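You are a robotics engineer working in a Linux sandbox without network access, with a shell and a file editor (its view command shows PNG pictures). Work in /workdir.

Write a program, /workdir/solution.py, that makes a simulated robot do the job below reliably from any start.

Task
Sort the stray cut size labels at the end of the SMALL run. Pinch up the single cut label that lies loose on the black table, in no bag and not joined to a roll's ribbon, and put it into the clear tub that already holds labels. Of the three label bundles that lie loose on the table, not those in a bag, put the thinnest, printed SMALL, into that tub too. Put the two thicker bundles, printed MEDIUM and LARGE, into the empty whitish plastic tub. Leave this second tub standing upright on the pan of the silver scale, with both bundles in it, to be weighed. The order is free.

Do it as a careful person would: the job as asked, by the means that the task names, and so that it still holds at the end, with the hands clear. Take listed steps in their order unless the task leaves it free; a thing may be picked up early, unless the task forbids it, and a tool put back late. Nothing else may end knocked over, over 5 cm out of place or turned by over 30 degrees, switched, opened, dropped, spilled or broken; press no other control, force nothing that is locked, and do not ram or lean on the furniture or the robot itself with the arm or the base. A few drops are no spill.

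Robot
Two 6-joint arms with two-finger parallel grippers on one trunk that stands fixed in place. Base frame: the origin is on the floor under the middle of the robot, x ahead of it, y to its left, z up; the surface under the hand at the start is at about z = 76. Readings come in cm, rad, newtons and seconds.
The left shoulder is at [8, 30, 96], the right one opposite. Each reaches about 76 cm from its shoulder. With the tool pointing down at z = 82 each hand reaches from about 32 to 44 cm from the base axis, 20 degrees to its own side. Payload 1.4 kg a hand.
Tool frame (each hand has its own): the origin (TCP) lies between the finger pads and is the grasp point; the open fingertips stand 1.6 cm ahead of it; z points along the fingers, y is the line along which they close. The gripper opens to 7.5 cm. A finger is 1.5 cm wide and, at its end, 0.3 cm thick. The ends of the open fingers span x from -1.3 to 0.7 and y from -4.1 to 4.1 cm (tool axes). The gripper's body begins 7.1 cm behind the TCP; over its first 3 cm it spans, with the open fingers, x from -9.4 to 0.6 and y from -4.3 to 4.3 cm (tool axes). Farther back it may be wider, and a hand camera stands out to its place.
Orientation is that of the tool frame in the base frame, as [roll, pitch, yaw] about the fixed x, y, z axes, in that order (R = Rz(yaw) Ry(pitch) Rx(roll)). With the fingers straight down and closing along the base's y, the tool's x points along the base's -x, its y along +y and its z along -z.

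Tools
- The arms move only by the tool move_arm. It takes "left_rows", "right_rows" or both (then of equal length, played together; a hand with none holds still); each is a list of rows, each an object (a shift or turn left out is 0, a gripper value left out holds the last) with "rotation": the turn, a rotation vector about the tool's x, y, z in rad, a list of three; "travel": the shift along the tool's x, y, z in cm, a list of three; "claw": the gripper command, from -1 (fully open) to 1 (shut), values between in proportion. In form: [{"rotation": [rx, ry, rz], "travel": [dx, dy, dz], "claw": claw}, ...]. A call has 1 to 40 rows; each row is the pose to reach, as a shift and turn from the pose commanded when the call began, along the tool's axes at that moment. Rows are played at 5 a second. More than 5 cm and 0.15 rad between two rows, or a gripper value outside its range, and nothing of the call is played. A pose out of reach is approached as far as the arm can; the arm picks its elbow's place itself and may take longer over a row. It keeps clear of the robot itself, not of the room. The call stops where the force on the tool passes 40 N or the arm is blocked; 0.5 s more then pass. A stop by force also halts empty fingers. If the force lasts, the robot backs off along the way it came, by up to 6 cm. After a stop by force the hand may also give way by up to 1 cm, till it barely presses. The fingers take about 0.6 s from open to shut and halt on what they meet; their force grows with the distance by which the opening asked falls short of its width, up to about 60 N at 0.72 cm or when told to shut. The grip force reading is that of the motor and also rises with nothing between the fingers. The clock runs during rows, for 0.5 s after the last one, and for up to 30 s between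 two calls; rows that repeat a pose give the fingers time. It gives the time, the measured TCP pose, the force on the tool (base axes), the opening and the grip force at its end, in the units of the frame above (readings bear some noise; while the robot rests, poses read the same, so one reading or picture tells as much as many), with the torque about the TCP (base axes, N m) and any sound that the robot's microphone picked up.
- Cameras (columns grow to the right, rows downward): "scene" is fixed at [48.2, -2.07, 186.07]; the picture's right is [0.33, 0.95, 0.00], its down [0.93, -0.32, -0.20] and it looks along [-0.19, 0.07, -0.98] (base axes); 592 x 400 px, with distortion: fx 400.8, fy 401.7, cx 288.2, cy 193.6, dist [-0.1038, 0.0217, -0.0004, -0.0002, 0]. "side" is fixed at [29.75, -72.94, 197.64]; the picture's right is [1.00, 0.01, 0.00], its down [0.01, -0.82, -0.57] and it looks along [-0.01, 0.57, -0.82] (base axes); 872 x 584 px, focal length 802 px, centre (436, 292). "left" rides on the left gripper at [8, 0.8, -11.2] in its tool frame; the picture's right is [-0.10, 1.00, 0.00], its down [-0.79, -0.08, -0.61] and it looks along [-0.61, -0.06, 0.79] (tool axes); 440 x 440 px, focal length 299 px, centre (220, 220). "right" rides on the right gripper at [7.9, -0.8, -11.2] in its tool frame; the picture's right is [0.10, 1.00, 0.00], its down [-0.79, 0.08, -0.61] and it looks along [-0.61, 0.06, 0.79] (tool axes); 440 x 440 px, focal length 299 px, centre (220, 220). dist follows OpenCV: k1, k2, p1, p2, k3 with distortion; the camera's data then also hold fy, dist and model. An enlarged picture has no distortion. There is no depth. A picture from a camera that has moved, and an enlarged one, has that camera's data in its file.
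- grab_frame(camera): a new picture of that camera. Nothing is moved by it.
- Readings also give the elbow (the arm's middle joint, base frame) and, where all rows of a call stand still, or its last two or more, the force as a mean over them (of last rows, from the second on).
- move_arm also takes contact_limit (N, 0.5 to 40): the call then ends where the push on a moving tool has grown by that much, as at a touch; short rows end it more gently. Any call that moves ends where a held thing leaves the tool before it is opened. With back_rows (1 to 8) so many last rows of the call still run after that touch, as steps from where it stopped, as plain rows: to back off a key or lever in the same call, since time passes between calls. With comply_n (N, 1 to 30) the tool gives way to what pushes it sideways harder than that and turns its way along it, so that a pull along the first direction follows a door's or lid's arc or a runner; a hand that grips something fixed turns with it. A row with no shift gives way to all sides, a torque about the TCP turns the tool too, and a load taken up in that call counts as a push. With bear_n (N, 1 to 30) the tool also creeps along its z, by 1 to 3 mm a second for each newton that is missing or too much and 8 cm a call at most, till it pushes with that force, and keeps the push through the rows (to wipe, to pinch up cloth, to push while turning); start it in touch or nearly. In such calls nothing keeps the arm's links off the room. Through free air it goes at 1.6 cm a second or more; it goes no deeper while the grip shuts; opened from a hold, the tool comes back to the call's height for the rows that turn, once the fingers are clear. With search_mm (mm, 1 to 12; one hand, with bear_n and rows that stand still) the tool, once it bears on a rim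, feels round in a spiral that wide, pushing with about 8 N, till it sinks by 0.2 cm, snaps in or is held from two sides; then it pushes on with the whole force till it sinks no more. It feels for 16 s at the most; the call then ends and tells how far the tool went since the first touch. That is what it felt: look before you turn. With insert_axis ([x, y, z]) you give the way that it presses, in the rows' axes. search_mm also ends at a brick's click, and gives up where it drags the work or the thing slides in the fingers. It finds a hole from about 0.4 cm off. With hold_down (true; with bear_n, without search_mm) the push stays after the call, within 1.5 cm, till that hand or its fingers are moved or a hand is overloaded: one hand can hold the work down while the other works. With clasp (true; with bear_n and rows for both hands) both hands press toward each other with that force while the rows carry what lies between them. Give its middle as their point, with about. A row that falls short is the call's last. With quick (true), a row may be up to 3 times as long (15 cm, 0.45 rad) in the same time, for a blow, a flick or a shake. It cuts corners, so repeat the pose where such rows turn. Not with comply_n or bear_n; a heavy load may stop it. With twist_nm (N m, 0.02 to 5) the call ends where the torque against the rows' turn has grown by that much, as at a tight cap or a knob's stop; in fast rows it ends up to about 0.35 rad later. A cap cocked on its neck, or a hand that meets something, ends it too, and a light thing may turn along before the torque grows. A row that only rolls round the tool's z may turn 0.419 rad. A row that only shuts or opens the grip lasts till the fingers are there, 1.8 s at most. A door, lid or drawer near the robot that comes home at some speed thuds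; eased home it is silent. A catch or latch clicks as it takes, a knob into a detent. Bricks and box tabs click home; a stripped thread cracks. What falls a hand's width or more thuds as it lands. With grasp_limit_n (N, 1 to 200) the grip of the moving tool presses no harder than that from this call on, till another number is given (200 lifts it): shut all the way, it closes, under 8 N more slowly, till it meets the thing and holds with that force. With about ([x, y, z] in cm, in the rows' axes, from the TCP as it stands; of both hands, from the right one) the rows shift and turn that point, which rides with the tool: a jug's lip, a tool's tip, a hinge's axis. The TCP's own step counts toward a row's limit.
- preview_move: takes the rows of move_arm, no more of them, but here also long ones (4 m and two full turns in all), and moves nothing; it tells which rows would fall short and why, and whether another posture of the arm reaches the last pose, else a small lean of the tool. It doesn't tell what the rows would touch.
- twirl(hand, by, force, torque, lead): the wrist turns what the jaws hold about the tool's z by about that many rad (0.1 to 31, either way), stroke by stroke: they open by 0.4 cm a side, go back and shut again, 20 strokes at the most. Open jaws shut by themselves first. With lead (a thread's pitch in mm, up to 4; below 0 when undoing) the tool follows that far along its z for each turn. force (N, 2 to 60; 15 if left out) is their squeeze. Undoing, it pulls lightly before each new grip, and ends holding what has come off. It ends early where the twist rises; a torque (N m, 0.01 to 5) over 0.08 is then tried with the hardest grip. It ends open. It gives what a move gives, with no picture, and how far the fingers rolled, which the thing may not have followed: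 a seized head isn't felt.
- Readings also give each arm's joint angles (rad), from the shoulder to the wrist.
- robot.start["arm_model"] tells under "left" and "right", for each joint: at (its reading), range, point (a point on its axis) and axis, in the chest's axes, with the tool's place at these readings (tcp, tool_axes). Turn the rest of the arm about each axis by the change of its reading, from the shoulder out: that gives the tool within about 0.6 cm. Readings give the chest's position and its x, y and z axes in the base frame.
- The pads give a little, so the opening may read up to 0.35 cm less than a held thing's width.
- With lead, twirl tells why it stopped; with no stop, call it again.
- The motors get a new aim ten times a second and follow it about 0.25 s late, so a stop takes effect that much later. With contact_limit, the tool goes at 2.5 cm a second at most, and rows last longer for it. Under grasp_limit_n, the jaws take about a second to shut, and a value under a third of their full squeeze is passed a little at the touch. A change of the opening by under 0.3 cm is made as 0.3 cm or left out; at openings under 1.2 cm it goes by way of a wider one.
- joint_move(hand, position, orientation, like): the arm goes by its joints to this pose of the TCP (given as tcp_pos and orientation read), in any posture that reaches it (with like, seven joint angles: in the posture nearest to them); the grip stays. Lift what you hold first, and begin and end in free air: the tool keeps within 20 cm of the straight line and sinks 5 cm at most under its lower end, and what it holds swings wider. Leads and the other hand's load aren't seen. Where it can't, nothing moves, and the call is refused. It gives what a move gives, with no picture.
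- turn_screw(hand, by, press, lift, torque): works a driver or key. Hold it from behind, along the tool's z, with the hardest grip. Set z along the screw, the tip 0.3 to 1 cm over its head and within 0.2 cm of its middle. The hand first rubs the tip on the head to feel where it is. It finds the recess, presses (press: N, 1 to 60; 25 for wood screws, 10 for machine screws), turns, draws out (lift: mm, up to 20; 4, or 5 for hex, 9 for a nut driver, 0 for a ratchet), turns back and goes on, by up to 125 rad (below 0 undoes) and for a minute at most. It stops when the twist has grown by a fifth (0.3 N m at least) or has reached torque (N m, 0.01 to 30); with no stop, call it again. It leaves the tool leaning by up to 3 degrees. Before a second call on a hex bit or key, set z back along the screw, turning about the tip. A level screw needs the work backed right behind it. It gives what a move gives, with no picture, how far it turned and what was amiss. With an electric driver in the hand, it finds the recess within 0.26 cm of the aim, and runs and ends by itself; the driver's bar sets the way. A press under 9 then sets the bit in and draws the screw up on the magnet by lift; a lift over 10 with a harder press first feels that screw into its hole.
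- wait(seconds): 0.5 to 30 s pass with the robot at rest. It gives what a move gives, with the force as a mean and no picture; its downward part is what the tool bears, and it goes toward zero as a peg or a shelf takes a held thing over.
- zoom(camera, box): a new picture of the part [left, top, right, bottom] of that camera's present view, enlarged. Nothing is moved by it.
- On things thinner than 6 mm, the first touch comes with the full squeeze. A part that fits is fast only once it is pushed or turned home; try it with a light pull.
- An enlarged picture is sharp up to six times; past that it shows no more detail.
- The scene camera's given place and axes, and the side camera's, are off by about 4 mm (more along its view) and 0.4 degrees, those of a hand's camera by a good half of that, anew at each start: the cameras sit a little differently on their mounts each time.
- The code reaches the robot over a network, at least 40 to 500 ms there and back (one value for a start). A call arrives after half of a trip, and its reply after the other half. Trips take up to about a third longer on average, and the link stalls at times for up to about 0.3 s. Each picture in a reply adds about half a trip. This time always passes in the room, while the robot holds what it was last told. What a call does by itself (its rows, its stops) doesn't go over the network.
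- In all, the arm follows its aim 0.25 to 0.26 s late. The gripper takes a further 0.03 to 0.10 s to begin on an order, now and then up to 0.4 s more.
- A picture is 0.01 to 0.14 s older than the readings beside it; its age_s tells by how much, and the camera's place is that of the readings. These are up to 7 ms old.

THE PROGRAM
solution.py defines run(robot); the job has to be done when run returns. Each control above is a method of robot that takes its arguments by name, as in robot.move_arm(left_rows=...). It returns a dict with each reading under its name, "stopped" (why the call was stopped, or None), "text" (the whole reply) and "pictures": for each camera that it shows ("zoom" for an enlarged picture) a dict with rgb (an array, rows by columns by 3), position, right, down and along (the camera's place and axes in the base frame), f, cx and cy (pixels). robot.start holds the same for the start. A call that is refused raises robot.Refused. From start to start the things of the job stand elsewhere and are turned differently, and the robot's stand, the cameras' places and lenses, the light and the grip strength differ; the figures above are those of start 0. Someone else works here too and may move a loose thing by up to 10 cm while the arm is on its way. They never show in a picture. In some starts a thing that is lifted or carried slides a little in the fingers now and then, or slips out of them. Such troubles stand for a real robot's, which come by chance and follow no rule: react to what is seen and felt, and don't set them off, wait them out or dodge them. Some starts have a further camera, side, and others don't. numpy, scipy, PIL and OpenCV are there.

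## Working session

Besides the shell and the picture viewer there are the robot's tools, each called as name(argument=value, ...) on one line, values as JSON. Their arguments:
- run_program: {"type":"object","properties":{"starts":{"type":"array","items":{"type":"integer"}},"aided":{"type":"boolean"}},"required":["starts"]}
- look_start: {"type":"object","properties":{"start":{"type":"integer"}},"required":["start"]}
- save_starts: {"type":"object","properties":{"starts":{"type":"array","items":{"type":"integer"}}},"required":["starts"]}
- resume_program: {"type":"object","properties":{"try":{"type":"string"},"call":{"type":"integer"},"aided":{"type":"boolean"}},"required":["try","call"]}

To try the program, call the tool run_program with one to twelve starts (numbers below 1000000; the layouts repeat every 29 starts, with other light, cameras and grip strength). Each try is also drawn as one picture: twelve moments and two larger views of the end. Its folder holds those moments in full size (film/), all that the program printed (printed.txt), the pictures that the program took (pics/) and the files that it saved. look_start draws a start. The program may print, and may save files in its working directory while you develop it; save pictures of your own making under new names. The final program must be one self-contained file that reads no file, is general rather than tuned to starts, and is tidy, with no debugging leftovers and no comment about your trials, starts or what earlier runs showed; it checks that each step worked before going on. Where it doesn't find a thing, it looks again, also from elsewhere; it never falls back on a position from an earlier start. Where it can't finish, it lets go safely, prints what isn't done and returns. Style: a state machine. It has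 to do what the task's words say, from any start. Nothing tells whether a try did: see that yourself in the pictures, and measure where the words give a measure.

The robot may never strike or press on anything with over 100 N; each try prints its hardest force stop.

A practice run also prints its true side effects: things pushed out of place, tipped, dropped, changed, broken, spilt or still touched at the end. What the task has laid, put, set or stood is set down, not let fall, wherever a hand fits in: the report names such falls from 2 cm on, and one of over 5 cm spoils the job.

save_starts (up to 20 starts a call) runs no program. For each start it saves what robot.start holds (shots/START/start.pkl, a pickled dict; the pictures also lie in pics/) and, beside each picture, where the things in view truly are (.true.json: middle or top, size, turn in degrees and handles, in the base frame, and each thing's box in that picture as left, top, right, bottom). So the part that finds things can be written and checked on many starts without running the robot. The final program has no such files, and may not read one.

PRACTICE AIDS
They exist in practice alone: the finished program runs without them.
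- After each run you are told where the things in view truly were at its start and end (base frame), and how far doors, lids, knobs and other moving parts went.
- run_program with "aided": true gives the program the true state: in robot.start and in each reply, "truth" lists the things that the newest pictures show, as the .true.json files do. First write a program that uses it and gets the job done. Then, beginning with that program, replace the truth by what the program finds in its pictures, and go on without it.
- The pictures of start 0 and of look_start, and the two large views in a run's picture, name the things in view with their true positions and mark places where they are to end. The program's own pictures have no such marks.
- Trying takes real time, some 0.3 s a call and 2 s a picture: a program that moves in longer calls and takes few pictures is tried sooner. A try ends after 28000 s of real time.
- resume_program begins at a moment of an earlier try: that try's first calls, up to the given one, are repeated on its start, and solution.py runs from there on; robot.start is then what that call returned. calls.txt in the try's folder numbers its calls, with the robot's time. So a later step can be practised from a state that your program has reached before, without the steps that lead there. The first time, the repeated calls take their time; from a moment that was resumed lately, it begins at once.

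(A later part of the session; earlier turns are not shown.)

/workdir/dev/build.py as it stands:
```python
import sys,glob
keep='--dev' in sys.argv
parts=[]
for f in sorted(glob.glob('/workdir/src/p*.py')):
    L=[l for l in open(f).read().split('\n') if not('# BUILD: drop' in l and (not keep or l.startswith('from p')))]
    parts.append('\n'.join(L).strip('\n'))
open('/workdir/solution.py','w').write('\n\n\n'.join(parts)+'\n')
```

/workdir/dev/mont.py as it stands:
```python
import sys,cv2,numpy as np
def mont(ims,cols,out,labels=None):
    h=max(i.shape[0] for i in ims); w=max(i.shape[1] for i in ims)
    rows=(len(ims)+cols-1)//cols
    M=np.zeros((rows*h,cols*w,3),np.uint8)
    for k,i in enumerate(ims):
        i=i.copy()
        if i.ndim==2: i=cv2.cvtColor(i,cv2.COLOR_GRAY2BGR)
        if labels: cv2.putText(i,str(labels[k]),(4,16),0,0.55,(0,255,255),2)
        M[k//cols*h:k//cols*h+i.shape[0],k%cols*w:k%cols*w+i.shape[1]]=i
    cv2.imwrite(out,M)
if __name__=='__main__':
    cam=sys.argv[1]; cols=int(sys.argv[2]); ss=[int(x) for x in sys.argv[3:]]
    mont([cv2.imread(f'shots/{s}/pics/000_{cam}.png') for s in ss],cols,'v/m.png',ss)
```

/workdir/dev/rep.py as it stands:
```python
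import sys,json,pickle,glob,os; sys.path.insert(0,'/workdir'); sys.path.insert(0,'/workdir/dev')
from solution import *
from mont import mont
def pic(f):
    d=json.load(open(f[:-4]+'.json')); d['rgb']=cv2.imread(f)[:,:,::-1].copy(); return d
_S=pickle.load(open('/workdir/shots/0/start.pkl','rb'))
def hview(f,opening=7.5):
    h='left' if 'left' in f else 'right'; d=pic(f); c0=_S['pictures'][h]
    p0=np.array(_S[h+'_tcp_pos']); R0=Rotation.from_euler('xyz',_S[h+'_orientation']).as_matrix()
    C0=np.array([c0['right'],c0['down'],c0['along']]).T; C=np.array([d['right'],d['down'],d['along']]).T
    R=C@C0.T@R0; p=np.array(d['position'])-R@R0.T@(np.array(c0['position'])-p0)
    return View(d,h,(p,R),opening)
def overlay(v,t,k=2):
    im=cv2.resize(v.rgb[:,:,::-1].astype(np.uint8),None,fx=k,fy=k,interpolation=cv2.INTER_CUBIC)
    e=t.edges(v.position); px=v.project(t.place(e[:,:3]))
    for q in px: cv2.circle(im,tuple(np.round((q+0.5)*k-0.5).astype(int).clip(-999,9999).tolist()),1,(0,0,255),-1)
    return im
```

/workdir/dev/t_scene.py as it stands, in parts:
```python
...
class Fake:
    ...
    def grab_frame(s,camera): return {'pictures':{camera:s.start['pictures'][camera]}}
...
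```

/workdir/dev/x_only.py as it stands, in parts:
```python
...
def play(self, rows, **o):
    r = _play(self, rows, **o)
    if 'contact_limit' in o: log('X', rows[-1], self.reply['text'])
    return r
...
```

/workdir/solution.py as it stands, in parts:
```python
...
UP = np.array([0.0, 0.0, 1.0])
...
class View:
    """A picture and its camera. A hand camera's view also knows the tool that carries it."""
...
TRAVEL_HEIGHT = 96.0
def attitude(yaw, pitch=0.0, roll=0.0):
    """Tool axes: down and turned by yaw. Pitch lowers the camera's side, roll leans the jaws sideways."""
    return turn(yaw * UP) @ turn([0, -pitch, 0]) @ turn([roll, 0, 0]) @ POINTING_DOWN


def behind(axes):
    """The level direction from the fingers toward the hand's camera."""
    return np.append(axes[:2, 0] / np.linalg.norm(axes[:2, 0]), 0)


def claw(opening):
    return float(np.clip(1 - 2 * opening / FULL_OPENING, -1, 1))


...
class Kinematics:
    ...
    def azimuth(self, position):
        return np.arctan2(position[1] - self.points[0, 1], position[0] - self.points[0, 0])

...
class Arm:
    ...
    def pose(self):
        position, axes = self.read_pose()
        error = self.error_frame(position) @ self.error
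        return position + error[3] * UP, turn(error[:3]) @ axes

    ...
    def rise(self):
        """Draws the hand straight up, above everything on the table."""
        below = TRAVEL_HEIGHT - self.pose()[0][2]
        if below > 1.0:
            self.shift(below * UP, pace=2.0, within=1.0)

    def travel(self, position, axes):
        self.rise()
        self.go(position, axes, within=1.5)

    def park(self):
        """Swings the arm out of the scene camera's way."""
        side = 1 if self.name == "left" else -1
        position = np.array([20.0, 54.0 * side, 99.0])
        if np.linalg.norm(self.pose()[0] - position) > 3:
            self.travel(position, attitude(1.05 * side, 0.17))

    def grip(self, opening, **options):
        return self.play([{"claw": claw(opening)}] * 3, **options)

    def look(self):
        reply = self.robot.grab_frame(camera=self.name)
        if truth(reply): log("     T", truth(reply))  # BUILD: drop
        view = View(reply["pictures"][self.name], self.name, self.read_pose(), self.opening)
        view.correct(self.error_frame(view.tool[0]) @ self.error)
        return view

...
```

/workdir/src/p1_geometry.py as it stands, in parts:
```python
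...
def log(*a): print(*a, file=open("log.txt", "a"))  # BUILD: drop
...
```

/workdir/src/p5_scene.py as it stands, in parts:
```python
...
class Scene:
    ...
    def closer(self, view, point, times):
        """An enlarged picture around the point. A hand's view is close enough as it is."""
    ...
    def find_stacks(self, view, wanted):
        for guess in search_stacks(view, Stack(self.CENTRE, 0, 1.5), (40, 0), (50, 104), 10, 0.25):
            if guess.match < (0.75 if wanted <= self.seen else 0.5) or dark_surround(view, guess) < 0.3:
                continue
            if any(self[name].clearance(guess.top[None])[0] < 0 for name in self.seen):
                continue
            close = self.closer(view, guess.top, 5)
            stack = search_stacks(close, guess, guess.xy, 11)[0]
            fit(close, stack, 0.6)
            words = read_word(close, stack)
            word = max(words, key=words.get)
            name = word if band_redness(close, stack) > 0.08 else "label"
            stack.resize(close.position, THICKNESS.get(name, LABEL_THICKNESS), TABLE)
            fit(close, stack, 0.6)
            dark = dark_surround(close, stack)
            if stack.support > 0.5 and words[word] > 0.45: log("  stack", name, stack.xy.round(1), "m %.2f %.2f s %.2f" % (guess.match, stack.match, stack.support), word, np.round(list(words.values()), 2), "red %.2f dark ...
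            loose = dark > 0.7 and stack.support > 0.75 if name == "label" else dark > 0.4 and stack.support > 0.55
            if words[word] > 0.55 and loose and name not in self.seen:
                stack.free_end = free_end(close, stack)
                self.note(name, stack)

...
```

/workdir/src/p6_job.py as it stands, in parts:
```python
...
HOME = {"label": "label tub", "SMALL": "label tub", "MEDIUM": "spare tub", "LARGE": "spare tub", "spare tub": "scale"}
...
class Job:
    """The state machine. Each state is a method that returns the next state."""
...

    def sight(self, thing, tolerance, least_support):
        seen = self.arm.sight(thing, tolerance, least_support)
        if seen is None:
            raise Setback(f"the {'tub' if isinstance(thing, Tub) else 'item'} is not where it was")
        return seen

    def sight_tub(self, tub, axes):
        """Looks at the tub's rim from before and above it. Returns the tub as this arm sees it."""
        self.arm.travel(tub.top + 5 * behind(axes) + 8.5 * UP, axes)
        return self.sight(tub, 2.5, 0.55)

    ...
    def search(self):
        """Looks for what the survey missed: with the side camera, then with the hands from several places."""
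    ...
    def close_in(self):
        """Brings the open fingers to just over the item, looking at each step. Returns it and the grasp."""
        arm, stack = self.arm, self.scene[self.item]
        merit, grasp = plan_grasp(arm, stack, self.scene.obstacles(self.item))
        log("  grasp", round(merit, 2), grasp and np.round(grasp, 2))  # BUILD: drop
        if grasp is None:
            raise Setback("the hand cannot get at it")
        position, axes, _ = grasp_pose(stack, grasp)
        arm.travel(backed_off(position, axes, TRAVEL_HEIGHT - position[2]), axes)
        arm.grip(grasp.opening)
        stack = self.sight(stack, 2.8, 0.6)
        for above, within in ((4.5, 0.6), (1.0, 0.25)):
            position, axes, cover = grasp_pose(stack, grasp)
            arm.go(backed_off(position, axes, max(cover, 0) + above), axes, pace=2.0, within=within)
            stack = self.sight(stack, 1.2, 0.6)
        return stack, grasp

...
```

```bash
cd /workdir && ls shots/17/pics; python3 - <<'E'
import json
d=json.load(open('/workdir/shots/17/pics/000_scene.true.json'))
for t in (d if isinstance(d,list) else d['things']): print({k:v for k,v in t.items() if k!='box'})
E
```

```text
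000_left.json
000_left.png
000_left.true.json
000_right.json
000_right.png
000_right.true.json
000_scene.json
000_scene.png
000_scene.true.json
000_side.json
000_side.png
000_side.true.json
{'name': 'single cut label', 'centre': [27.5, -25.0, 76.0], 'corners': [[30.8, -25.3, 76.0], [26.4, -21.9, 76.0], [24.2, -24.6, 76.0], [28.6, -28.1, 76.1]], 'top_z': 76.1, 'own_corners': [[26.4, -21.9, 76.0], [24.2, -24.6, 76.0], [28.6, -28.1, 76.1], [30.8, -25.3, 76.0]], 'lies_open': 1.0}
{'name': 'label tub', 'centre': [47.3, -24.2, 81.9], 'size': [14.2, 14.0, 11.8], 'yaw': -90.0, 'tilt': 0, 'foot_top_z': [76.0, 87.8]}
{'name': 'bundle of 100 SMALL labels', 'centre': [27.8, 6.6, 76.8], 'size': [3.5, 5.6, 1.6], 'yaw': -93.0, 'tilt': 0, 'foot_top_z': [76.0, 77.6]}
{'name': 'bundle of 150 MEDIUM labels', 'centre': [27.0, 15.5, 77.2], 'size': [3.5, 5.6, 2.4], 'yaw': -111.0, 'tilt': 0, 'foot_top_z': [76.0, 78.4]}
{'name': 'spare tub', 'centre': [41.1, 15.6, 81.9], 'size': [14.2, 14.0, 11.8], 'yaw': -91.0, 'tilt': 0, 'foot_top_z': [76.0, 87.8]}
{'name': 'bundle of 200 LARGE labels', 'centre': [28.8, 24.5, 77.6], 'size': [3.5, 5.6, 3.2], 'yaw': 158.0, 'tilt': 0, 'foot_top_z': [76.0, 79.2]}
{'name': 'kitchen scale pan', 'top': [59.0, 21.8, 77.8], 'size': [14.6, 14.0], 'yaw': 0.0}
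{'name': 'fourth label of the ribbon', 'centre': [38.1, -30.7, 80.9], 'corners': [[40.8, -29.3, 80.3], [36.0, -28.7, 80.1], [35.5, -32.2, 80.1], [40.3, -32.8, 80.3]], 'top_z': 81.4, 'own_corners': [[36.0, -28.7, 80.1], [35.5, -32.2, 80.1], [40.3, -32.8, 80.3], [40.8, -29.3, 80.3]], 'lies_open': 0.99}
{'name': 'label roll', 'centre': [38.1, -30.7, 78.7], 'size': [3.5, 5.4, 5.4], 'yaw': -97.0, 'tilt': 1, 'foot_top_z': [76.0, 81.4]}
{'name': 'end label of the ribbon', 'centre': [30.0, -29.7, 76.0], 'corners': [[33.0, -28.4, 76.0], [27.4, -27.7, 76.0], [27.0, -31.1, 76.0], [32.6, -31.8, 76.0]], 'top_z': 76.0, 'own_corners': [[33.0, -28.4, 76.0], [32.6, -31.8, 76.0], [27.0, -31.1, 76.0], [27.4, -27.7, 76.0]], 'lies_open': 1.0}
{'name': 'second label of the ribbon', 'centre': [35.6, -30.4, 76.0], 'corners': [[38.6, -29.1, 76.0], [33.1, -28.4, 76.0], [32.6, -31.8, 76.0], [38.2, -32.5, 76.0]], 'top_z': 76.0, 'own_corners': [[38.6, -29.1, 76.0], [38.2, -32.5, 76.0], [32.6, -31.8, 76.0], [33.1, -28.4, 76.0]], 'lies_open': 1.0}
{'name': 'care label', 'centre': [33.1, -39.8, 76.7], 'corners': [[36.0, -41.2, 76.4], [35.6, -37.7, 76.3], [30.1, -38.4, 76.6], [30.4, -41.8, 76.6]], 'top_z': 77.2, 'own_corners': [[30.1, -38.4, 76.6], [30.4, -41.8, 76.6], [36.0, -41.2, 76.4], [35.6, -37.7, 76.3]], 'lies_open': 1.0}
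{'name': 'care label', 'centre': [36.2, -38.0, 76.2], 'corners': [[39.5, -38.6, 76.0], [38.3, -35.4, 76.1], [33.0, -37.2, 76.1], [34.2, -40.5, 76.2]], 'top_z': 76.3, 'own_corners': [[39.5, -38.6, 76.0], [38.3, -35.4, 76.1], [33.0, -37.2, 76.1], [34.2, -40.5, 76.2]], 'lies_open': 1.0}
{'name': 'size label', 'centre': [33.0, -39.9, 76.3], 'corners': [[36.3, -40.6, 76.3], [35.1, -37.3, 76.2], [29.8, -39.2, 76.7], [30.9, -42.5, 76.5]], 'top_z': 76.7, 'own_corners': [[29.8, -39.2, 76.7], [30.9, -42.5, 76.5], [36.3, -40.6, 76.3], [35.1, -37.3, 76.2]], 'lies_open': 1.0}
{'name': 'brand label', 'centre': [34.3, -39.7, 76.1], 'corners': [[36.8, -41.9, 76.0], [35.2, -36.5, 76.1], [31.9, -37.5, 76.1], [33.5, -42.9, 76.1]], 'top_z': 76.1, 'own_corners': [[33.5, -42.9, 76.1], [36.8, -41.9, 76.0], [35.2, -36.5, 76.1], [31.9, -37.5, 76.1]], 'lies_open': 1.0}
{'name': 'size label', 'centre': [36.1, -39.8, 76.5], 'corners': [[39.1, -41.2, 76.5], [38.7, -37.7, 76.6], [33.0, -38.4, 77.1], [33.4, -41.9, 76.8]], 'top_z': 77.1, 'own_corners': [[33.0, -38.4, 77.1], [33.4, -41.9, 76.8], [39.1, -41.2, 76.5], [38.7, -37.7, 76.6]], 'lies_open': 1.0}
```

```bash
cd /workdir && cat > dev/t_off.py <<'E'
import re,glob,sys,numpy as np
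key={'SMALL':'SMALL','MEDIUM':'MEDIU','LARGE':'LARGE','label':'single cu'}
for f in sorted(glob.glob('runs/0[12][0-9]_*/log.txt')):
    if int(f[5:8])<int(sys.argv[1]): continue
    L=open(f).read().split('\n'); item=None; T=None; out=[]
    for l in L:
        m=re.match(r'(grasp_bundle|pinch_label) (\w+)',l)
        if m:
            item=m.group(2); out.append([item])
        if l.startswith('  grasp') and out: 
            g=re.findall(r'-?\d+\.?\d*',l); out[-1].append(g[1:2])
        if l.startswith('     T'): T=l
        m=re.match(r'  sight Stack \[(.*?)\].* s (\S+) \[(.*?)\] (\S+) \[(.*?)\]',l)
        if m and T and item:
            t=re.search(key[item]+r'\[(.*?)\]',T)
            if not t: continue
            t=np.array(eval(t.group(1))); p=np.array(eval(m.group(1)))
            out[-1].append((t[:2],p[:2]-t[:2],p[2],np.array(m.group(3).split(),float),float(m.group(4))))
    for o in out:
        if len(o)<3 or o[0]!=sys.argv[2]: continue
        sy=-30 if o[0] in('SMALL','label') else 30
        t=o[2][0]; az=np.arctan2(t[1]-sy,t[0]-8); tw=(o[2][2]+float(o[1][0])-az+np.pi)%(2*np.pi)-np.pi
        print(f[5:16],t,'az %.2f tw %.2f'%(az,tw),' | '.join('%s %s %.1f'%(x[1].round(1),x[3],x[4]) for x in o[2:]))
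E
python3 dev/t_off.py 10 SMALL
```

```text
014_start27 [26.1 12.7] az 1.17 tw 0.65 [-0.5  0.9] [ 0.2 -2.2] 0.4 | [-0.7  0.6] [ 0.1 -2.1] 0.6 | [-0.7  0.5] [-0.1 -2.1] 0.7
014_start3/ [27.4 13.6] az 1.15 tw 2.04 [-1.   2.2] [-0.5  0.3] -0.5 | [-1.3  1.8] [-0.4  0.6] -0.4 | [-1.3  1.6] [-0.5  0.8] -0.4
014_start3/ [27.4 13.6] az 1.15 tw 2.04 [-1.1  2.1] [-0.7  0.6] -0.4 | [-1.3  1.7] [-0.7  0.9] -0.4 | [-1.3  1.6] [-0.7  1.1] -0.4
014_start5/ [34. 11.] az 1.01 tw -1.03 [ 0.6 -0.6] [ 1.5 -2.2] 0.5 | [ 0.7 -0.7] [ 1.3 -2.4] 0.1 | [ 0.7 -0.7] [ 1.1 -2.7] -0.1
014_start6/ [31.7  2.2] az 0.94 tw -0.65 [0.4 0.1] [ 1.  -0.6] 0.3 | [0.4 0.2] [ 1.  -0.8] 0.0 | [0.4 0.2] [ 1.1 -0.9] -0.0
019_start18 [34. 11.] az 1.01 tw -1.01 [ 0.6 -0. ] [ 1.1 -1.8] 0.4 | [ 0.6 -0.3] [ 0.9 -2. ] 0.2 | [ 0.4 -0.2] [ 0.7 -2.1] 0.1
019_start19 [32.5  9.2] az 1.01 tw 1.63 [0.2 0. ] [ 2.4 -1. ] -0.3 | [-0.2 -0.1] [ 2.2 -0.8] -0.5 | [-0.3 -0.2] [ 1.8 -0.6] -0.6
019_start19 [ 36.2 -22.2] az 0.27 tw 0.08 [0.6 0.5] [ 2.4 -2.4] 0.0 | [0.4 0.3] [ 2.3 -2.1] 0.1 | [0.3 0.3] [ 2.1 -1.9] 0.1
019_start20 [33.8  6.9] az 0.96 tw 0.23 [-0.5  1.4] [-0.7  0.1] 0.5 | [-0.6  1.2] [-1.1  0.1] 0.5 | [-0.4  1.1] [-1.3  0.1] 0.4
019_start20 [33.8  6.9] az 0.96 tw 0.23 [-0.3  1. ] [-1.9 -0.6] 0.5 | [-0.5  1.2] [-2.  -0.7] 0.5 | [-0.6  1.3] [-2.1 -0.7] 0.4
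019_start20 [33.8  6.9] az 0.96 tw 0.23 [-0.3  1.1] [-2.  -0.8] 0.5 | [-0.6  1.2] [-2.1 -0.8] 0.5 | [-0.6  1.2] [-2.1 -0.8] 0.4
019_start20 [33.8  6.9] az 0.96 tw 0.23 [-0.3  1.1] [-1.9 -0.8] 0.5 | [-0.6  1.2] [-2.  -0.8] 0.5 | [-0.7  1.2] [-2.1 -0.8] 0.4
019_start20 [33.8  6.9] az 0.96 tw 0.23 [-0.3  1.1] [-2.  -0.7] 0.5 | [-0.6  1.1] [-2.1 -0.7] 0.5 | [-0.6  1.2] [-2.2 -0.7] 0.4
019_start20 [33.8  6.9] az 0.96 tw 0.23 [-0.3  1.1] [-2.  -0.8] 0.5 | [-0.6  1.1] [-2.1 -0.8] 0.5 | [-0.6  1.2] [-2.1 -0.8] 0.4
019_start21 [32.9 12.7] az 1.04 tw -0.52 [0.4 0.5] [-3.5 -1.9] 0.0 | [0.  0.8] [-3.7 -1.9] -0.1 | [-0.1  0.9] [-3.6 -1.7] -0.2
019_start22 [34.2 13.6] az 1.03 tw -1.53 [0.9 0.3] [ 2.9 -2.4] 0.7 | [ 0.8 -0.2] [ 3.  -2.6] 0.5 | [ 0.8 -0.2] [ 2.7 -2.8] 0.4
019_start24 [33.2 11.7] az 1.03 tw 0.20 [-0.3  1.5] [-2.6  0.2] 0.1 | [-0.4  1.4] [-2.5  0.3] 0.1 | [-0.2  1.2] [-2.4  0.4] 0.1
020_start20 [33.8  6.9] az 0.96 tw 0.23 [-0.3  1. ] [-2.  -0.5] 0.5 | [-0.5  1.1] [-2.1 -0.5] 0.5 | [-0.8  1.3] [-2.  -0.4] 0.4
022_start40 [32.7 11.1] az 1.03 tw 1.30 [-0.1  1.2] [0.7 0.3] -0.5 | [-0.4  0.8] [0.5 0.3] -0.5 | [-0.4  0.8] [0.4 0.3] -0.6
022_start41 [31.8  6.1] az 0.99 tw -0.86 [0.3 0.1] [ 1.2 -3.8] -0.1 | [ 0.2 -0.2] [ 0.9 -3.9] -0.1 | [ 0.2 -0.2] [ 0.6 -3.9] -0.1
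022_start42 [29. 11.] az 1.10 tw 2.05 [0.1 1. ] [ 1.4 -0.1] -0.1 | [0.1 0.6] [ 1.5 -0.1] -0.1 | [0.1 0.4] [ 1.4 -0.1] -0.0
022_start43 [26.5 14.7] az 1.18 tw -0.27 [-1.2  2. ] [-4.4  0.6] -0.5 | [-1.1  2.1] [-4.5  0.2] -0.8 | [-0.9  2. ] [-4.5  0. ] -0.9
022_start44 [31.2 12.2] az 1.07 tw -0.59 [0.5 0.5] [3.3 1. ] 0.0 | [0.4 0.1] [3.1 0.9] -0.1 | [ 0.5 -0.1] [2.8 0.7] -0.2
022_start45 [34.  1.] az 0.87 tw -0.88 [ 1.2 -1. ] [ 3.  -2.9] 0.8 | [ 1.  -1.1] [ 2.6 -3.3] 0.6 | [ 1. -1.] [ 2.5 -3.4] 0.6
022_start46 [27.8  6.6] az 1.07 tw 1.95 [-1.4  2.5] [-6.3  1.9] -0.4
022_start46 [27.8  6.6] az 1.07 tw 1.96 [-1.4  2.6] [-5.6  1.8] -0.7
022_start46 [27.8  6.6] az 1.07 tw 1.96 [-1.4  2.6] [-5.6  1.7] -0.7
022_start46 [27.8  6.6] az 1.07 tw 1.97 [-1.4  2.6] [-5.7  1.8] -0.7
022_start46 [27.8  6.6] az 1.07 tw 1.96 [-1.4  2.6] [-5.6  1.8] -0.7
022_start46 [27.8  6.6] az 1.07 tw 1.97 [-1.4  2.6] [-5.6  1.8] -0.7
022_start49 [33.8  6.9] az 0.96 tw 0.23 [-0.2  0.4] [-2.2 -0.6] -0.1 | [-0.4  0.6] [-2.1 -0.7] -0.1 | [-0.5  0.6] [-2.1 -0.8] -0.1
```

```bash
cd /workdir && python3 - <<'E'
import sys; sys.path.insert(0,'dev')
from rep import *
ims=[cv2.imread('runs/022_start46/pics/'+f) for f in ['075_left.png','079_left.png','085_left.png','093_left.png','099_left.png','110_left.png','119_left.png','125_left.png']]
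mont(ims,4,'v/m.png')
E
grep -n -B12 -A3 'still between' runs/022_start46/log.txt | grep '     T' | cut -c1-200; sed -n 76,100p runs/022_start46/calls.txt | tr '\n' ';'
```

```text
62-     T single cu[47.7,-24.7,77.3] label tub[47.9,-24.2,81.9] 100 SMALL[27.8,6.6,76.8] 150 MEDIU[27.0,15.5,77.2] spare tub[41.1,15.6,81.9] 200 LARGE[40.2,15.4,90.1]21 bagged 10[43.0,-0.8,76.8]
65-     T single cu[47.7,-24.7,77.3] label tub[47.9,-24.2,81.9] 100 SMALL[27.8,6.6,76.8] 150 MEDIU[27.0,15.5,77.2] spare tub[41.1,15.6,81.9] 200 LARGE[40.3,15.9,84.2]21 bagged 10[43.0,-0.8,76.8]
71-     T single cu[47.7,-24.7,77.3] label tub[47.9,-24.2,81.9] 100 SMALL[27.8,6.6,76.8] 150 MEDIU[27.0,15.5,77.2] spare tub[41.1,15.6,81.9] 200 LARGE[41.0,15.6,78.4]9 bagged 10[43.0,-0.8,76.8]
73-     T single cu[47.7,-24.7,77.3] label tub[47.9,-24.2,81.9] 100 SMALL[27.8,6.6,76.8] 150 MEDIU[27.0,15.5,77.2] spare tub[41.9,14.8,81.9] 200 LARGE[42.0,15.2,82.6]1 bagged 10[43.0,-0.8,76.8]
76-     T single cu[47.7,-24.7,77.3] label tub[47.9,-24.2,81.9] 100 SMALL[27.8,6.6,76.8] 150 MEDIU[27.0,15.5,77.2] spare tub[41.9,14.8,81.9] 200 LARGE[20.9,54.9,96.5]12
76 107.9 s move_arm;77 108.0 s grab_frame;78 109.5 s move_arm;79 111.4 s move_arm;80 113.0 s move_arm;81 114.6 s move_arm;82 114.7 s grab_frame;83 116.8 s move_arm;84 120.9 s move_arm;85 121.0 s grab_frame;86 121.3 s zoom;87 122.1 s zoom;88 122.5 s zoom;89 122.8 s zoom;90 127.4 s move_arm;91 127.5 s grab_frame;92 128.9 s move_arm;93 129.0 s grab_frame;94 132.0 s move_arm;95 133.0 s move_arm;96 133.1 s grab_frame;97 134.2 s move_arm;98 137.1 s move_arm;99 137.2 s grab_frame;100 138.5 s move_arm;
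```

View /workdir/v/m.png

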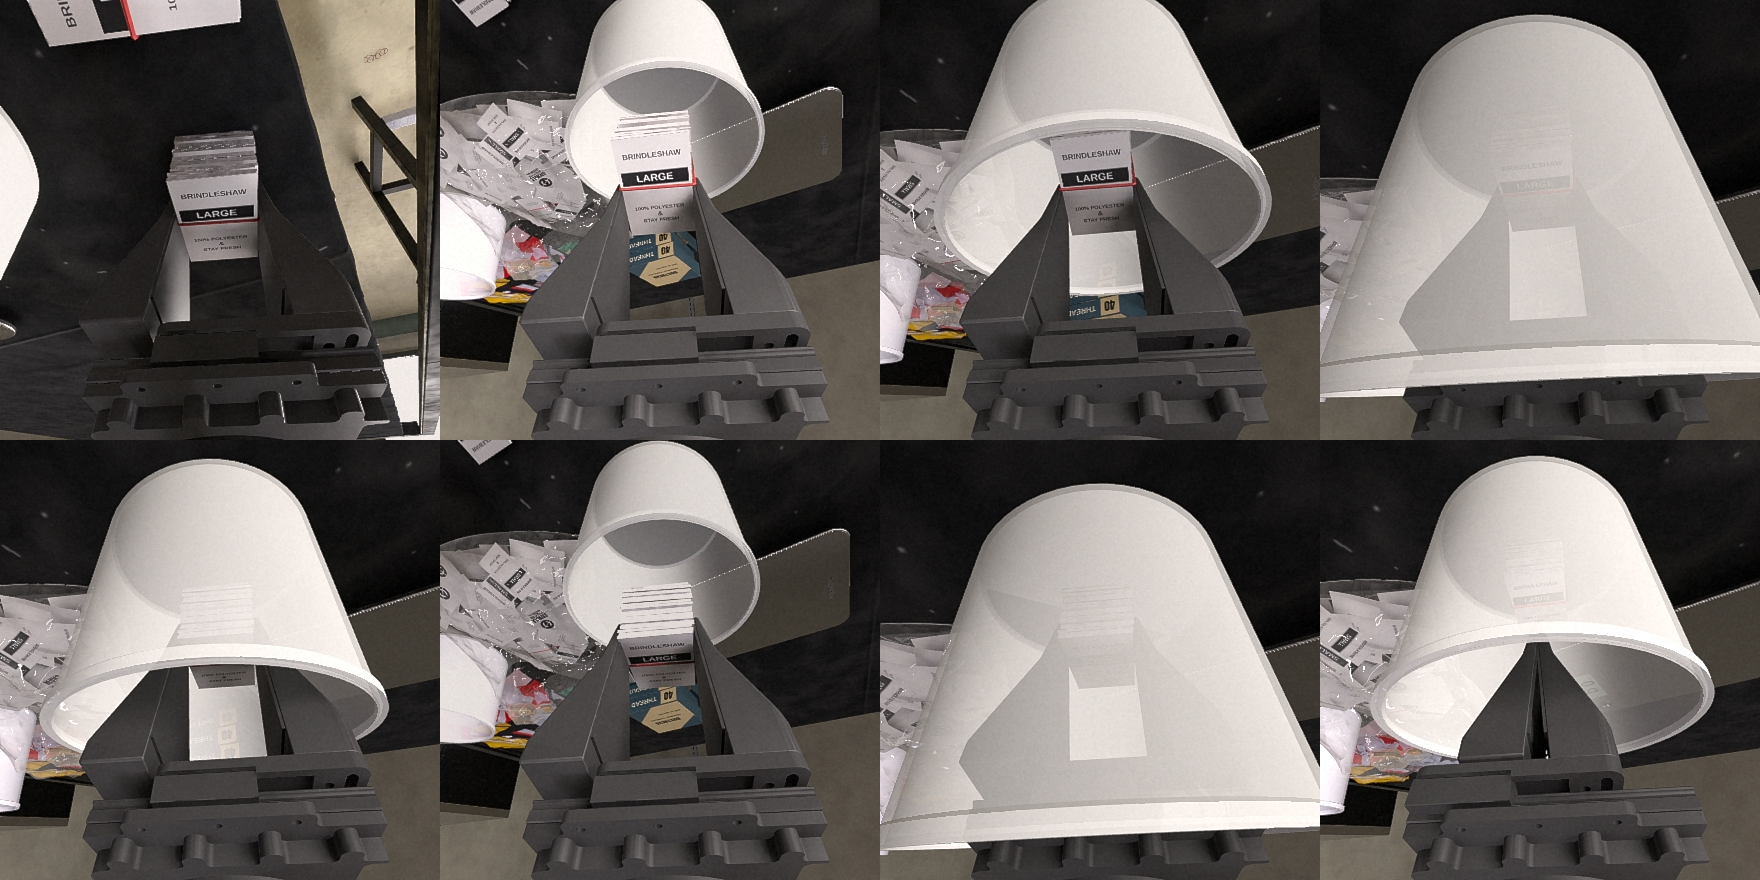

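```bash
cd /workdir && cat > dev/t_down.py <<'E'
import re,glob,sys,numpy as np
key={'SMALL':'SMALL','MEDIUM':'MEDIU','LARGE':'LARGE','label':'single cu'}
for f in sorted(glob.glob('runs/0[0-9][0-9]_*/log.txt')):
    if int(f[5:8])<int(sys.argv[1]): continue
    L=open(f).read().split('\n'); out=[]
    for i,l in enumerate(L):
        m=re.match(r'deposit (\w+)',l)
        if m: item=m.group(1)
        if l.startswith('  entry'): fall=l.split()[-1]
        if l.startswith('  down'):
            n=0
            while L[i-1-n].startswith('   feel') or L[i-1-n].startswith('   stop'): n+=1
            z=[]
            for k in range(i+1,min(i+6,len(L))):
                t=re.search(key[item]+r'\[(.*?)\](\d*)',L[k])
                if t: z.append((eval(t.group(1))[2],t.group(2)))
            m=re.match(r'  down (\S+) \[.*?\] \[(.*?)\]',l)
            if len(z)>1: out.append('%s f%s n%d s%s F%.0f d%.1f t%s'%(item[:3],fall,n,m.group(1),eval(m.group(2))[2],z[0][0]-z[1][0],z[1][1]))
    print(f[5:16],' | '.join(out))
E
python3 dev/t_down.py 19
```

```text
019_start18 lab f1.64 n0 s0.04 F2 d1.7 t | MED f2.14 n0 s0.22 F2 d1.9 t | SMA f1.76 n0 s0.1 F1 d1.8 t3 | LAR f0.19 n0 s0.29 F4 d0.1 t
019_start19 lab f1.64 n0 s0.11 F1 d1.8 t | MED f2.19 n0 s0.19 F2 d2.1 t | SMA f2.17 n0 s0.19 F1 d2.2 t3 | LAR f0.99 n0 s0.13 F2 d3.2 t90
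019_start20 lab f1.64 n0 s0.44 F2 d1.2 t | LAR f1.49 n0 s0.06 F2 d1.2 t | MED f0.36 n0 s0.2 F1 d0.3 t
019_start21 lab f1.64 n0 s0.4 F2 d1.9 t | SMA f1.83 n0 s0.19 F2 d1.9 t5 | LAR f1.53 n0 s0.09 F1 d1.3 t | MED f0.58 n0 s0.32 F3 d0.6 t
019_start22 lab f1.64 n0 s0.26 F0 d1.3 t | LAR f1.24 n0 s0.18 F2 d1.2 t | MED f0.36 n0 s0.21 F1 d0.3 t | SMA f1.57 n0 s0.19 F3 d1.4 t4
019_start24 lab f1.64 n0 s0.05 F1 d1.4 t | LAR f1.56 n0 s0.15 F2 d1.6 t | SMA f1.88 n0 s0.16 F1 d1.8 t4 | MED f1.16 n0 s0.38 F3 d0.9 t
020_start20 
022_start40 lab f1.64 n0 s0.15 F2 d1.9 t | MED f2.31 n0 s0.28 F2 d2.0 t | SMA f2.14 n0 s0.14 F2 d2.2 t4 | LAR f1.02 n0 s0.17 F2 d1.1 t
022_start41 lab f1.64 n0 s0.12 F2 d1.6 t | LAR f1.58 n0 s0.11 F2 d1.6 t | SMA f2.09 n0 s0.11 F1 d2.0 t3 | MED f1.04 n1 s0.09 F4 d1.0 t
022_start42 lab f1.64 n0 s0.41 F3 d2.2 t | LAR f1.09 n0 s0.04 F2 d1.1 t | SMA f1.4 n0 s0.22 F2 d1.5 t3 | MED f0.99 n0 s0.14 F2 d0.8 t
022_start43 lab f1.64 n0 s0.26 F2 d1.9 t | LAR f1.56 n0 s0.08 F1 d1.7 t | SMA f1.87 n0 s0.08 F3 d2.0 t4 | MED f0.81 n0 s0.13 F2 d0.5 t
022_start44 lab f1.64 n1 s0.11 F1 d1.6 t | LAR f1.7 n0 s0.17 F2 d1.8 t | SMA f1.67 n0 s0.09 F1 d1.5 t3 | MED f0.57 n0 s0.08 F3 d0.3 t
022_start45 lab f1.64 n0 s0.08 F2 d1.1 t | LAR f1.48 n0 s0.23 F2 d1.2 t | SMA f1.85 n2 s0.76 F1 d1.7 t4 | MED f1.05 n1 s0.14 F2 d1.0 t
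022_start46 lab f1.64 n0 s0.04 F2 d1.4 t | LAR f1.54 n3 s1.02 F12 d-4.2 t1 | LAR f1.54 n0 s0.25 F1 d0.4 t | MED f0.53 n0 s0.06 F4 d0.4 t
022_start49 lab f1.64 n0 s0.12 F2 d1.4 t | LAR f1.21 n0 s0.11 F2 d1.0 t | SMA f2.31 n0 s0.19 F2 d2.5 t4 | MED f0.35 n0 s0.33 F3 d0.2 t
```

```bash
cd /workdir && for f in runs/0[12][0-9]_*/log.txt; do awk '/^choose/{exit} /stack label/{print FILENAME, $0}' $f; done | sed 's/runs.//; s/.log.txt//; s/  */ /g' | cut -c1-130 | sort -t_ -k2 | awk '!s[substr($1,5) $4 $5 $6]++' | head -60
```

```text
011_start0 stack label [ 27.8 -25.4] m 0.82 0.79 s 0.99 SMALL [0.77 0.3 0.28] red 0.01 dark 0.90
011_start0 stack label [ 38.1 -32.5] m 0.70 0.67 s 0.55 SMALL [0.84 0.26 0.27] red 0.01 dark 0.68
011_start1 stack label [ 33.3 -25.7] m 0.85 0.84 s 1.00 SMALL [0.87 0.29 0.3 ] red 0.01 dark 0.92
016_start10 stack label [ 28.3 -20. ] m 0.85 0.85 s 1.00 SMALL [0.85 0.27 0.3 ] red 0.00 dark 0.92
016_start10 stack label [ 38.9 -25.7] m 0.82 0.80 s 0.73 SMALL [0.9 0.31 0.3 ] red 0.01 dark 0.81
016_start11 stack label [ 32.5 -20.7] m 0.84 0.85 s 1.00 SMALL [0.88 0.27 0.31] red 0.01 dark 0.92
016_start12 stack label [ 33. -24.3] m 0.84 0.85 s 1.00 SMALL [0.83 0.26 0.31] red 0.01 dark 0.92
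016_start13 stack label [ 26.5 -19.9] m 0.85 0.85 s 0.99 SMALL [0.8 0.27 0.28] red 0.01 dark 0.92
017_start14 stack label [ 27.6 -20.1] m 0.86 0.82 s 1.00 SMALL [0.76 0.27 0.27] red 0.00 dark 0.93
017_start15 stack label [ 32.6 -19.7] m 0.84 0.83 s 1.00 SMALL [0.83 0.3 0.31] red 0.01 dark 0.90
018_start16 stack label [ 32.4 -29.5] m 0.85 0.82 s 1.00 SMALL [0.76 0.25 0.27] red 0.02 dark 0.92
018_start17 stack label [ 27.9 -25.1] m 0.83 0.78 s 1.00 SMALL [0.84 0.26 0.32] red 0.00 dark 0.89
019_start18 stack label [ 32.8 -19.3] m 0.84 0.86 s 1.00 SMALL [0.85 0.29 0.3 ] red 0.01 dark 0.92
019_start19 stack label [ 32.5 -25. ] m 0.85 0.85 s 1.00 SMALL [0.86 0.25 0.31] red 0.00 dark 0.92
011_start2 stack label [ 31.9 -24.3] m 0.85 0.83 s 0.99 SMALL [0.84 0.25 0.28] red 0.01 dark 0.92
019_start20 stack label [ 32.3 -24.6] m 0.84 0.84 s 1.00 SMALL [0.77 0.27 0.27] red 0.01 dark 0.92
019_start21 stack label [ 32.4 -20.2] m 0.84 0.80 s 1.00 SMALL [0.81 0.27 0.29] red 0.01 dark 0.90
019_start22 stack label [ 31.8 -24.5] m 0.83 0.80 s 1.00 SMALL [0.8 0.28 0.28] red 0.00 dark 0.92
019_start24 stack label [ 33.4 -20.2] m 0.85 0.80 s 0.99 SMALL [0.86 0.27 0.32] red 0.00 dark 0.90
014_start27 stack label [ 26.7 -20.3] m 0.83 0.80 s 0.99 SMALL [0.87 0.27 0.34] red 0.02 dark 0.90
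014_start3 stack label [ 26.6 -20.1] m 0.85 0.86 s 1.00 SMALL [0.81 0.27 0.33] red 0.01 dark 0.92
011_start3 stack label [ 37.8 -26.4] m 0.59 0.74 s 0.58 SMALL [0.86 0.32 0.32] red 0.02 dark 0.78
022_start40 stack label [ 31.8 -20.6] m 0.83 0.83 s 1.00 SMALL [0.82 0.25 0.3 ] red 0.01 dark 0.92
022_start40 stack label [ 42.1 -26.1] m 0.80 0.76 s 0.72 SMALL [0.84 0.27 0.29] red 0.02 dark 0.81
022_start41 stack label [ 32.3 -24.6] m 0.85 0.83 s 1.00 SMALL [0.84 0.27 0.29] red 0.00 dark 0.90
022_start41 stack label [ 43. -30.8] m 0.75 0.76 s 0.76 SMALL [0.87 0.29 0.3 ] red 0.01 dark 0.81
022_start42 stack label [ 27.2 -19.9] m 0.83 0.85 s 1.00 SMALL [0.83 0.26 0.27] red 0.00 dark 0.93
022_start42 stack label [ 38. -25.7] m 0.84 0.81 s 0.72 SMALL [0.86 0.28 0.29] red 0.01 dark 0.81
022_start43 stack label [ 27.7 -19.8] m 0.82 0.81 s 0.99 SMALL [0.77 0.27 0.29] red 0.00 dark 0.92
022_start44 stack label [ 33.6 -20.7] m 0.80 0.78 s 0.99 SMALL [0.84 0.27 0.33] red 0.01 dark 0.89
022_start45 stack label [ 32.1 -29.8] m 0.83 0.77 s 0.99 SMALL [0.85 0.26 0.33] red 0.02 dark 0.90
022_start46 stack label [ 27.1 -25.8] m 0.81 0.80 s 0.99 SMALL [0.85 0.26 0.34] red 0.00 dark 0.90
022_start49 stack label [ 32.4 -25. ] m 0.84 0.85 s 0.99 SMALL [0.82 0.25 0.31] red 0.00 dark 0.90
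011_start5 stack label [ 32.8 -19.6] m 0.80 0.82 s 0.99 SMALL [0.86 0.25 0.31] red 0.01 dark 0.92
011_start6 stack label [ 33.1 -30.3] m 0.85 0.79 s 1.00 SMALL [0.81 0.28 0.3 ] red 0.01 dark 0.90
011_start6 stack label [ 38.4 -35.3] m 0.60 0.60 s 0.68 SMALL [0.47 0.2 0.08] red 0.01 dark 0.65
011_start6 stack label [ 43.9 -38.3] m 0.62 0.59 s 0.59 SMALL [0.83 0.31 0.31] red 0.01 dark 0.57
015_start7 stack label [ 26.9 -25.1] m 0.83 0.83 s 1.00 SMALL [0.84 0.26 0.32] red 0.03 dark 0.92
015_start8 stack label [ 33. -24.5] m 0.84 0.86 s 1.00 SMALL [0.82 0.27 0.28] red 0.01 dark 0.92
015_start9 stack label [ 27.6 -24.5] m 0.82 0.84 s 0.99 SMALL [0.82 0.27 0.3 ] red 0.00 dark 0.92
```

```bash
cd /workdir && cat > dev/t_moved.py <<'E'
import re,glob,sys,numpy as np
for f in sorted(glob.glob('runs/0[0-9][0-9]_*/log.txt')):
    if int(f[5:8])<int(sys.argv[1]): continue
    last={}; state=''; out=[]
    for l in open(f):
        if not l.startswith(' '): state=l.strip()
        if l.startswith('     T'):
            for n,c in re.findall(r'(single cu|label tub|100 SMALL|150 MEDIU|spare tub|200 LARGE)\[(.*?)\]',l):
                c=np.array(eval(c))
                if n in last:
                    p=last[n]; d=np.linalg.norm(c[:2]-p[:2])
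                    if abs(c[2]-p[2])<0.15 and d>1.0 and (c[2]<77.7 or abs(c[2]-81.9)<.1 and 'tub' in n): out.append('%s %s>%s %.1f (%s)'%(n,p[:2],c[:2],d,' '.join(state.split()[:3])))
                last[n]=c
    print(f[5:16],' | '.join(out))
E
python3 dev/t_moved.py 14 | grep '('
```

```text
014_start27 200 LARGE [26.4 27.7]>[33.5 43.3] 17.1 (survey LARGE 426.6)
014_start3/ 150 MEDIU [27.4 20.3]>[25.9 20.4] 1.5 (grasp_bundle MEDIUM 340.4)
014_start6/ 200 LARGE [35.1 18.2]>[37.7 23.1] 5.5 (grasp_bundle MEDIUM 274.3) | 200 LARGE [37.7 23.1]>[38.3 24.2] 1.3 (grasp_bundle MEDIUM 274.3)
019_start18 200 LARGE [34.  31.7]>[33.8 38.9] 7.2 (grasp_bundle LARGE 214.3) | 200 LARGE [33.8 38.9]>[33.7 40. ] 1.1 (survey LARGE 225.5)
019_start19 150 MEDIU [34.3 16.7]>[38.4 37. ] 20.7 (survey MEDIUM 99.4) | 100 SMALL [32.6  9.4]>[ 36.2 -22.2] 31.8 (survey SMALL 187.7)
019_start21 150 MEDIU [32.5 28.2]>[35.4 19.1] 9.6 (grasp_bundle MEDIUM 120.0)
019_start24 150 MEDIU [32.6 19.5]>[34.4 25.5] 6.3 (grasp_bundle MEDIUM 123.1)
020_start20 100 SMALL [33.8  6.9]>[32.1  4.4] 3.0 (grasp_bundle SMALL 17.8)
022_start42 150 MEDIU [26.2 16.9]>[30.  22.5] 6.8 (grasp_bundle MEDIUM 111.7) | 150 MEDIU [30.  22.5]>[31.4 24.5] 2.4 (survey MEDIUM 124.8)
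022_start46 spare tub [41.1 15.6]>[41.9 14.8] 1.1 (deposit LARGE 90.7)
```

```bash
cd /workdir && python3 - <<'E'
import re
p='src/p5_scene.py'; s=open(p).read()
s=s.replace('''loose = dark > 0.7 and stack.support > 0.75 if name == "label"''','''loose = dark > 0.7 and stack.support > 0.88 if name == "label"''')
open(p,'w').write(s)
p='src/p6_job.py'; s=open(p).read()
s=s.replace('''    def sight(self, thing, tolerance, least_support):
        seen = self.arm.sight''','''    def leeway(self):
        """How far from its surveyed place a hand may see a thing; more once a second survey has found it there."""
        return 2.8 if self.attempts[self.item] < 2 else 5.0

    def sight(self, thing, tolerance, least_support):
        seen = self.arm.sight''')
s=s.replace("return self.sight(tub, 2.5, 0.55)","return self.sight(tub, self.leeway(), 0.55)")
s=s.replace("stack = self.sight(stack, 2.8, 0.6)","stack = self.sight(stack, self.leeway(), 0.6)")
open(p,'w').write(s)
E
cat dev/x_only.py; cat dev/xs.sh; cat dev/t_plan.py | head -60
cat > dev/x_drop.py <<'E'


import json
class DropJob(Job):
    def deposit(self):
        arm = self.arm
        rng = np.random.default_rng(int(abs(arm.pose()[0][0]) * 1e4))
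        tub = self.scene[HOME[self.item]]
        here, axes = arm.pose()
        here[2] = TRAVEL_HEIGHT
        goal_axes = attitude(arm.kinematics.azimuth(tub.top), 0.42)
        goal = tub.top + 5 * behind(goal_axes) + 8.5 * UP
        arm.rise()
        share = rng.uniform(0.0, 0.8)
        rows = arm.rows(goal, goal_axes, 3.0)
        k = int(share * len(rows))
        rows = rows[:k + 4]
        for row in rows[k:]:
            row["claw"] = claw(self.load.width + 2.5)
        arm.play(rows[:40])
        arm.grip(7)
        self.load = None
        arm.park()
        reply = self.robot.grab_frame(camera="scene")
        key = {"label": "single cut"}.get(self.item, " " + self.item + " labels")
        hits = [t for t in reply["truth"] if key in t["name"] and "bagged" not in t["name"]]
        log("DROP", self.item, round(share, 2), json.dumps([{k: v for k, v in t.items() if k not in ("box", "own_corners")} for t in hits]))
        self.todo.discard(self.item); self.gone.add(self.item)
        if hits:
            c = np.array(hits[0]["centre"])
            view = View(reply["pictures"]["scene"], "scene")
            self.scene.closer(view, c, 5)
            if c[2] > 75 and c[2] < 82 and all(np.linalg.norm(c[:2] - self.scene[n].xy) > 9 for n in ("label tub", "spare tub")):
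                a = attitude(arm.kinematics.azimuth(c), 0.1)
                arm.travel(np.append(c[:2], 96), a); arm.look()
        return self.survey

    def survey(self):
        self.gone = getattr(self, "gone", {"spare tub"})
        Job.survey(self)
        self.todo -= self.gone
        return self.choose


def run(robot):
    DropJob(robot).run()
E
python3 dev/build.py --dev && cat dev/x_drop.py >> solution.py
```

```text
class X(Job):
    def survey(self):
        if self.attempts['SMALL'] >= 1: return None
        r = Job.survey(self); self.todo = {'SMALL'}; return r
_play = Arm.play
def play(self, rows, **o):
    r = _play(self, rows, **o)
    if 'contact_limit' in o: log('X', rows[-1], self.reply['text'])
    return r
Arm.play = play
def run(robot):
    X(robot).run()
for d in runs/$1_*; do echo == $d; grep -E "^X|stop|SETB" $d/log.txt | cut -c1-120; done
import sys; sys.path.insert(0,'/workdir/dev')
from lay import *
for s in range(29):
    A,lt,sp,roll,sc,B=layout(s); o=[]
    for k in range(3):
        names=[w for w in B if w!='SMALL'] or ['SMALL']; a=A['right' if k==2 else 'left']
        P=[]
        for w in names:
            ob=[lt,roll,sc,*[x for n,x in B.items() if n!=w]]+([sp] if k<2 else [])
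            P.append((*plan_grasp(a,B[w],ob),w,ob))
        m,gr,w,ob=max(P,key=lambda x:x[0]); b=B.pop(w)
        if gr is None: o.append(w+' NONE'); continue
        p,ax,c=grasp_pose(b,gr); gap=room(p+hand_outline(gr.opening)@ax.T,ob); wd=span(b,gr.spin)
        o.append('%s%s %d/%d/%d g%.1f'%(w[0],'*' if wd>5 else '',np.degrees(gr.pitch).round(),np.degrees(gr.roll).round(),gr.shift,gap))
    print(s,*o,sep='|',end='\n' if s%2 else '    ')
```

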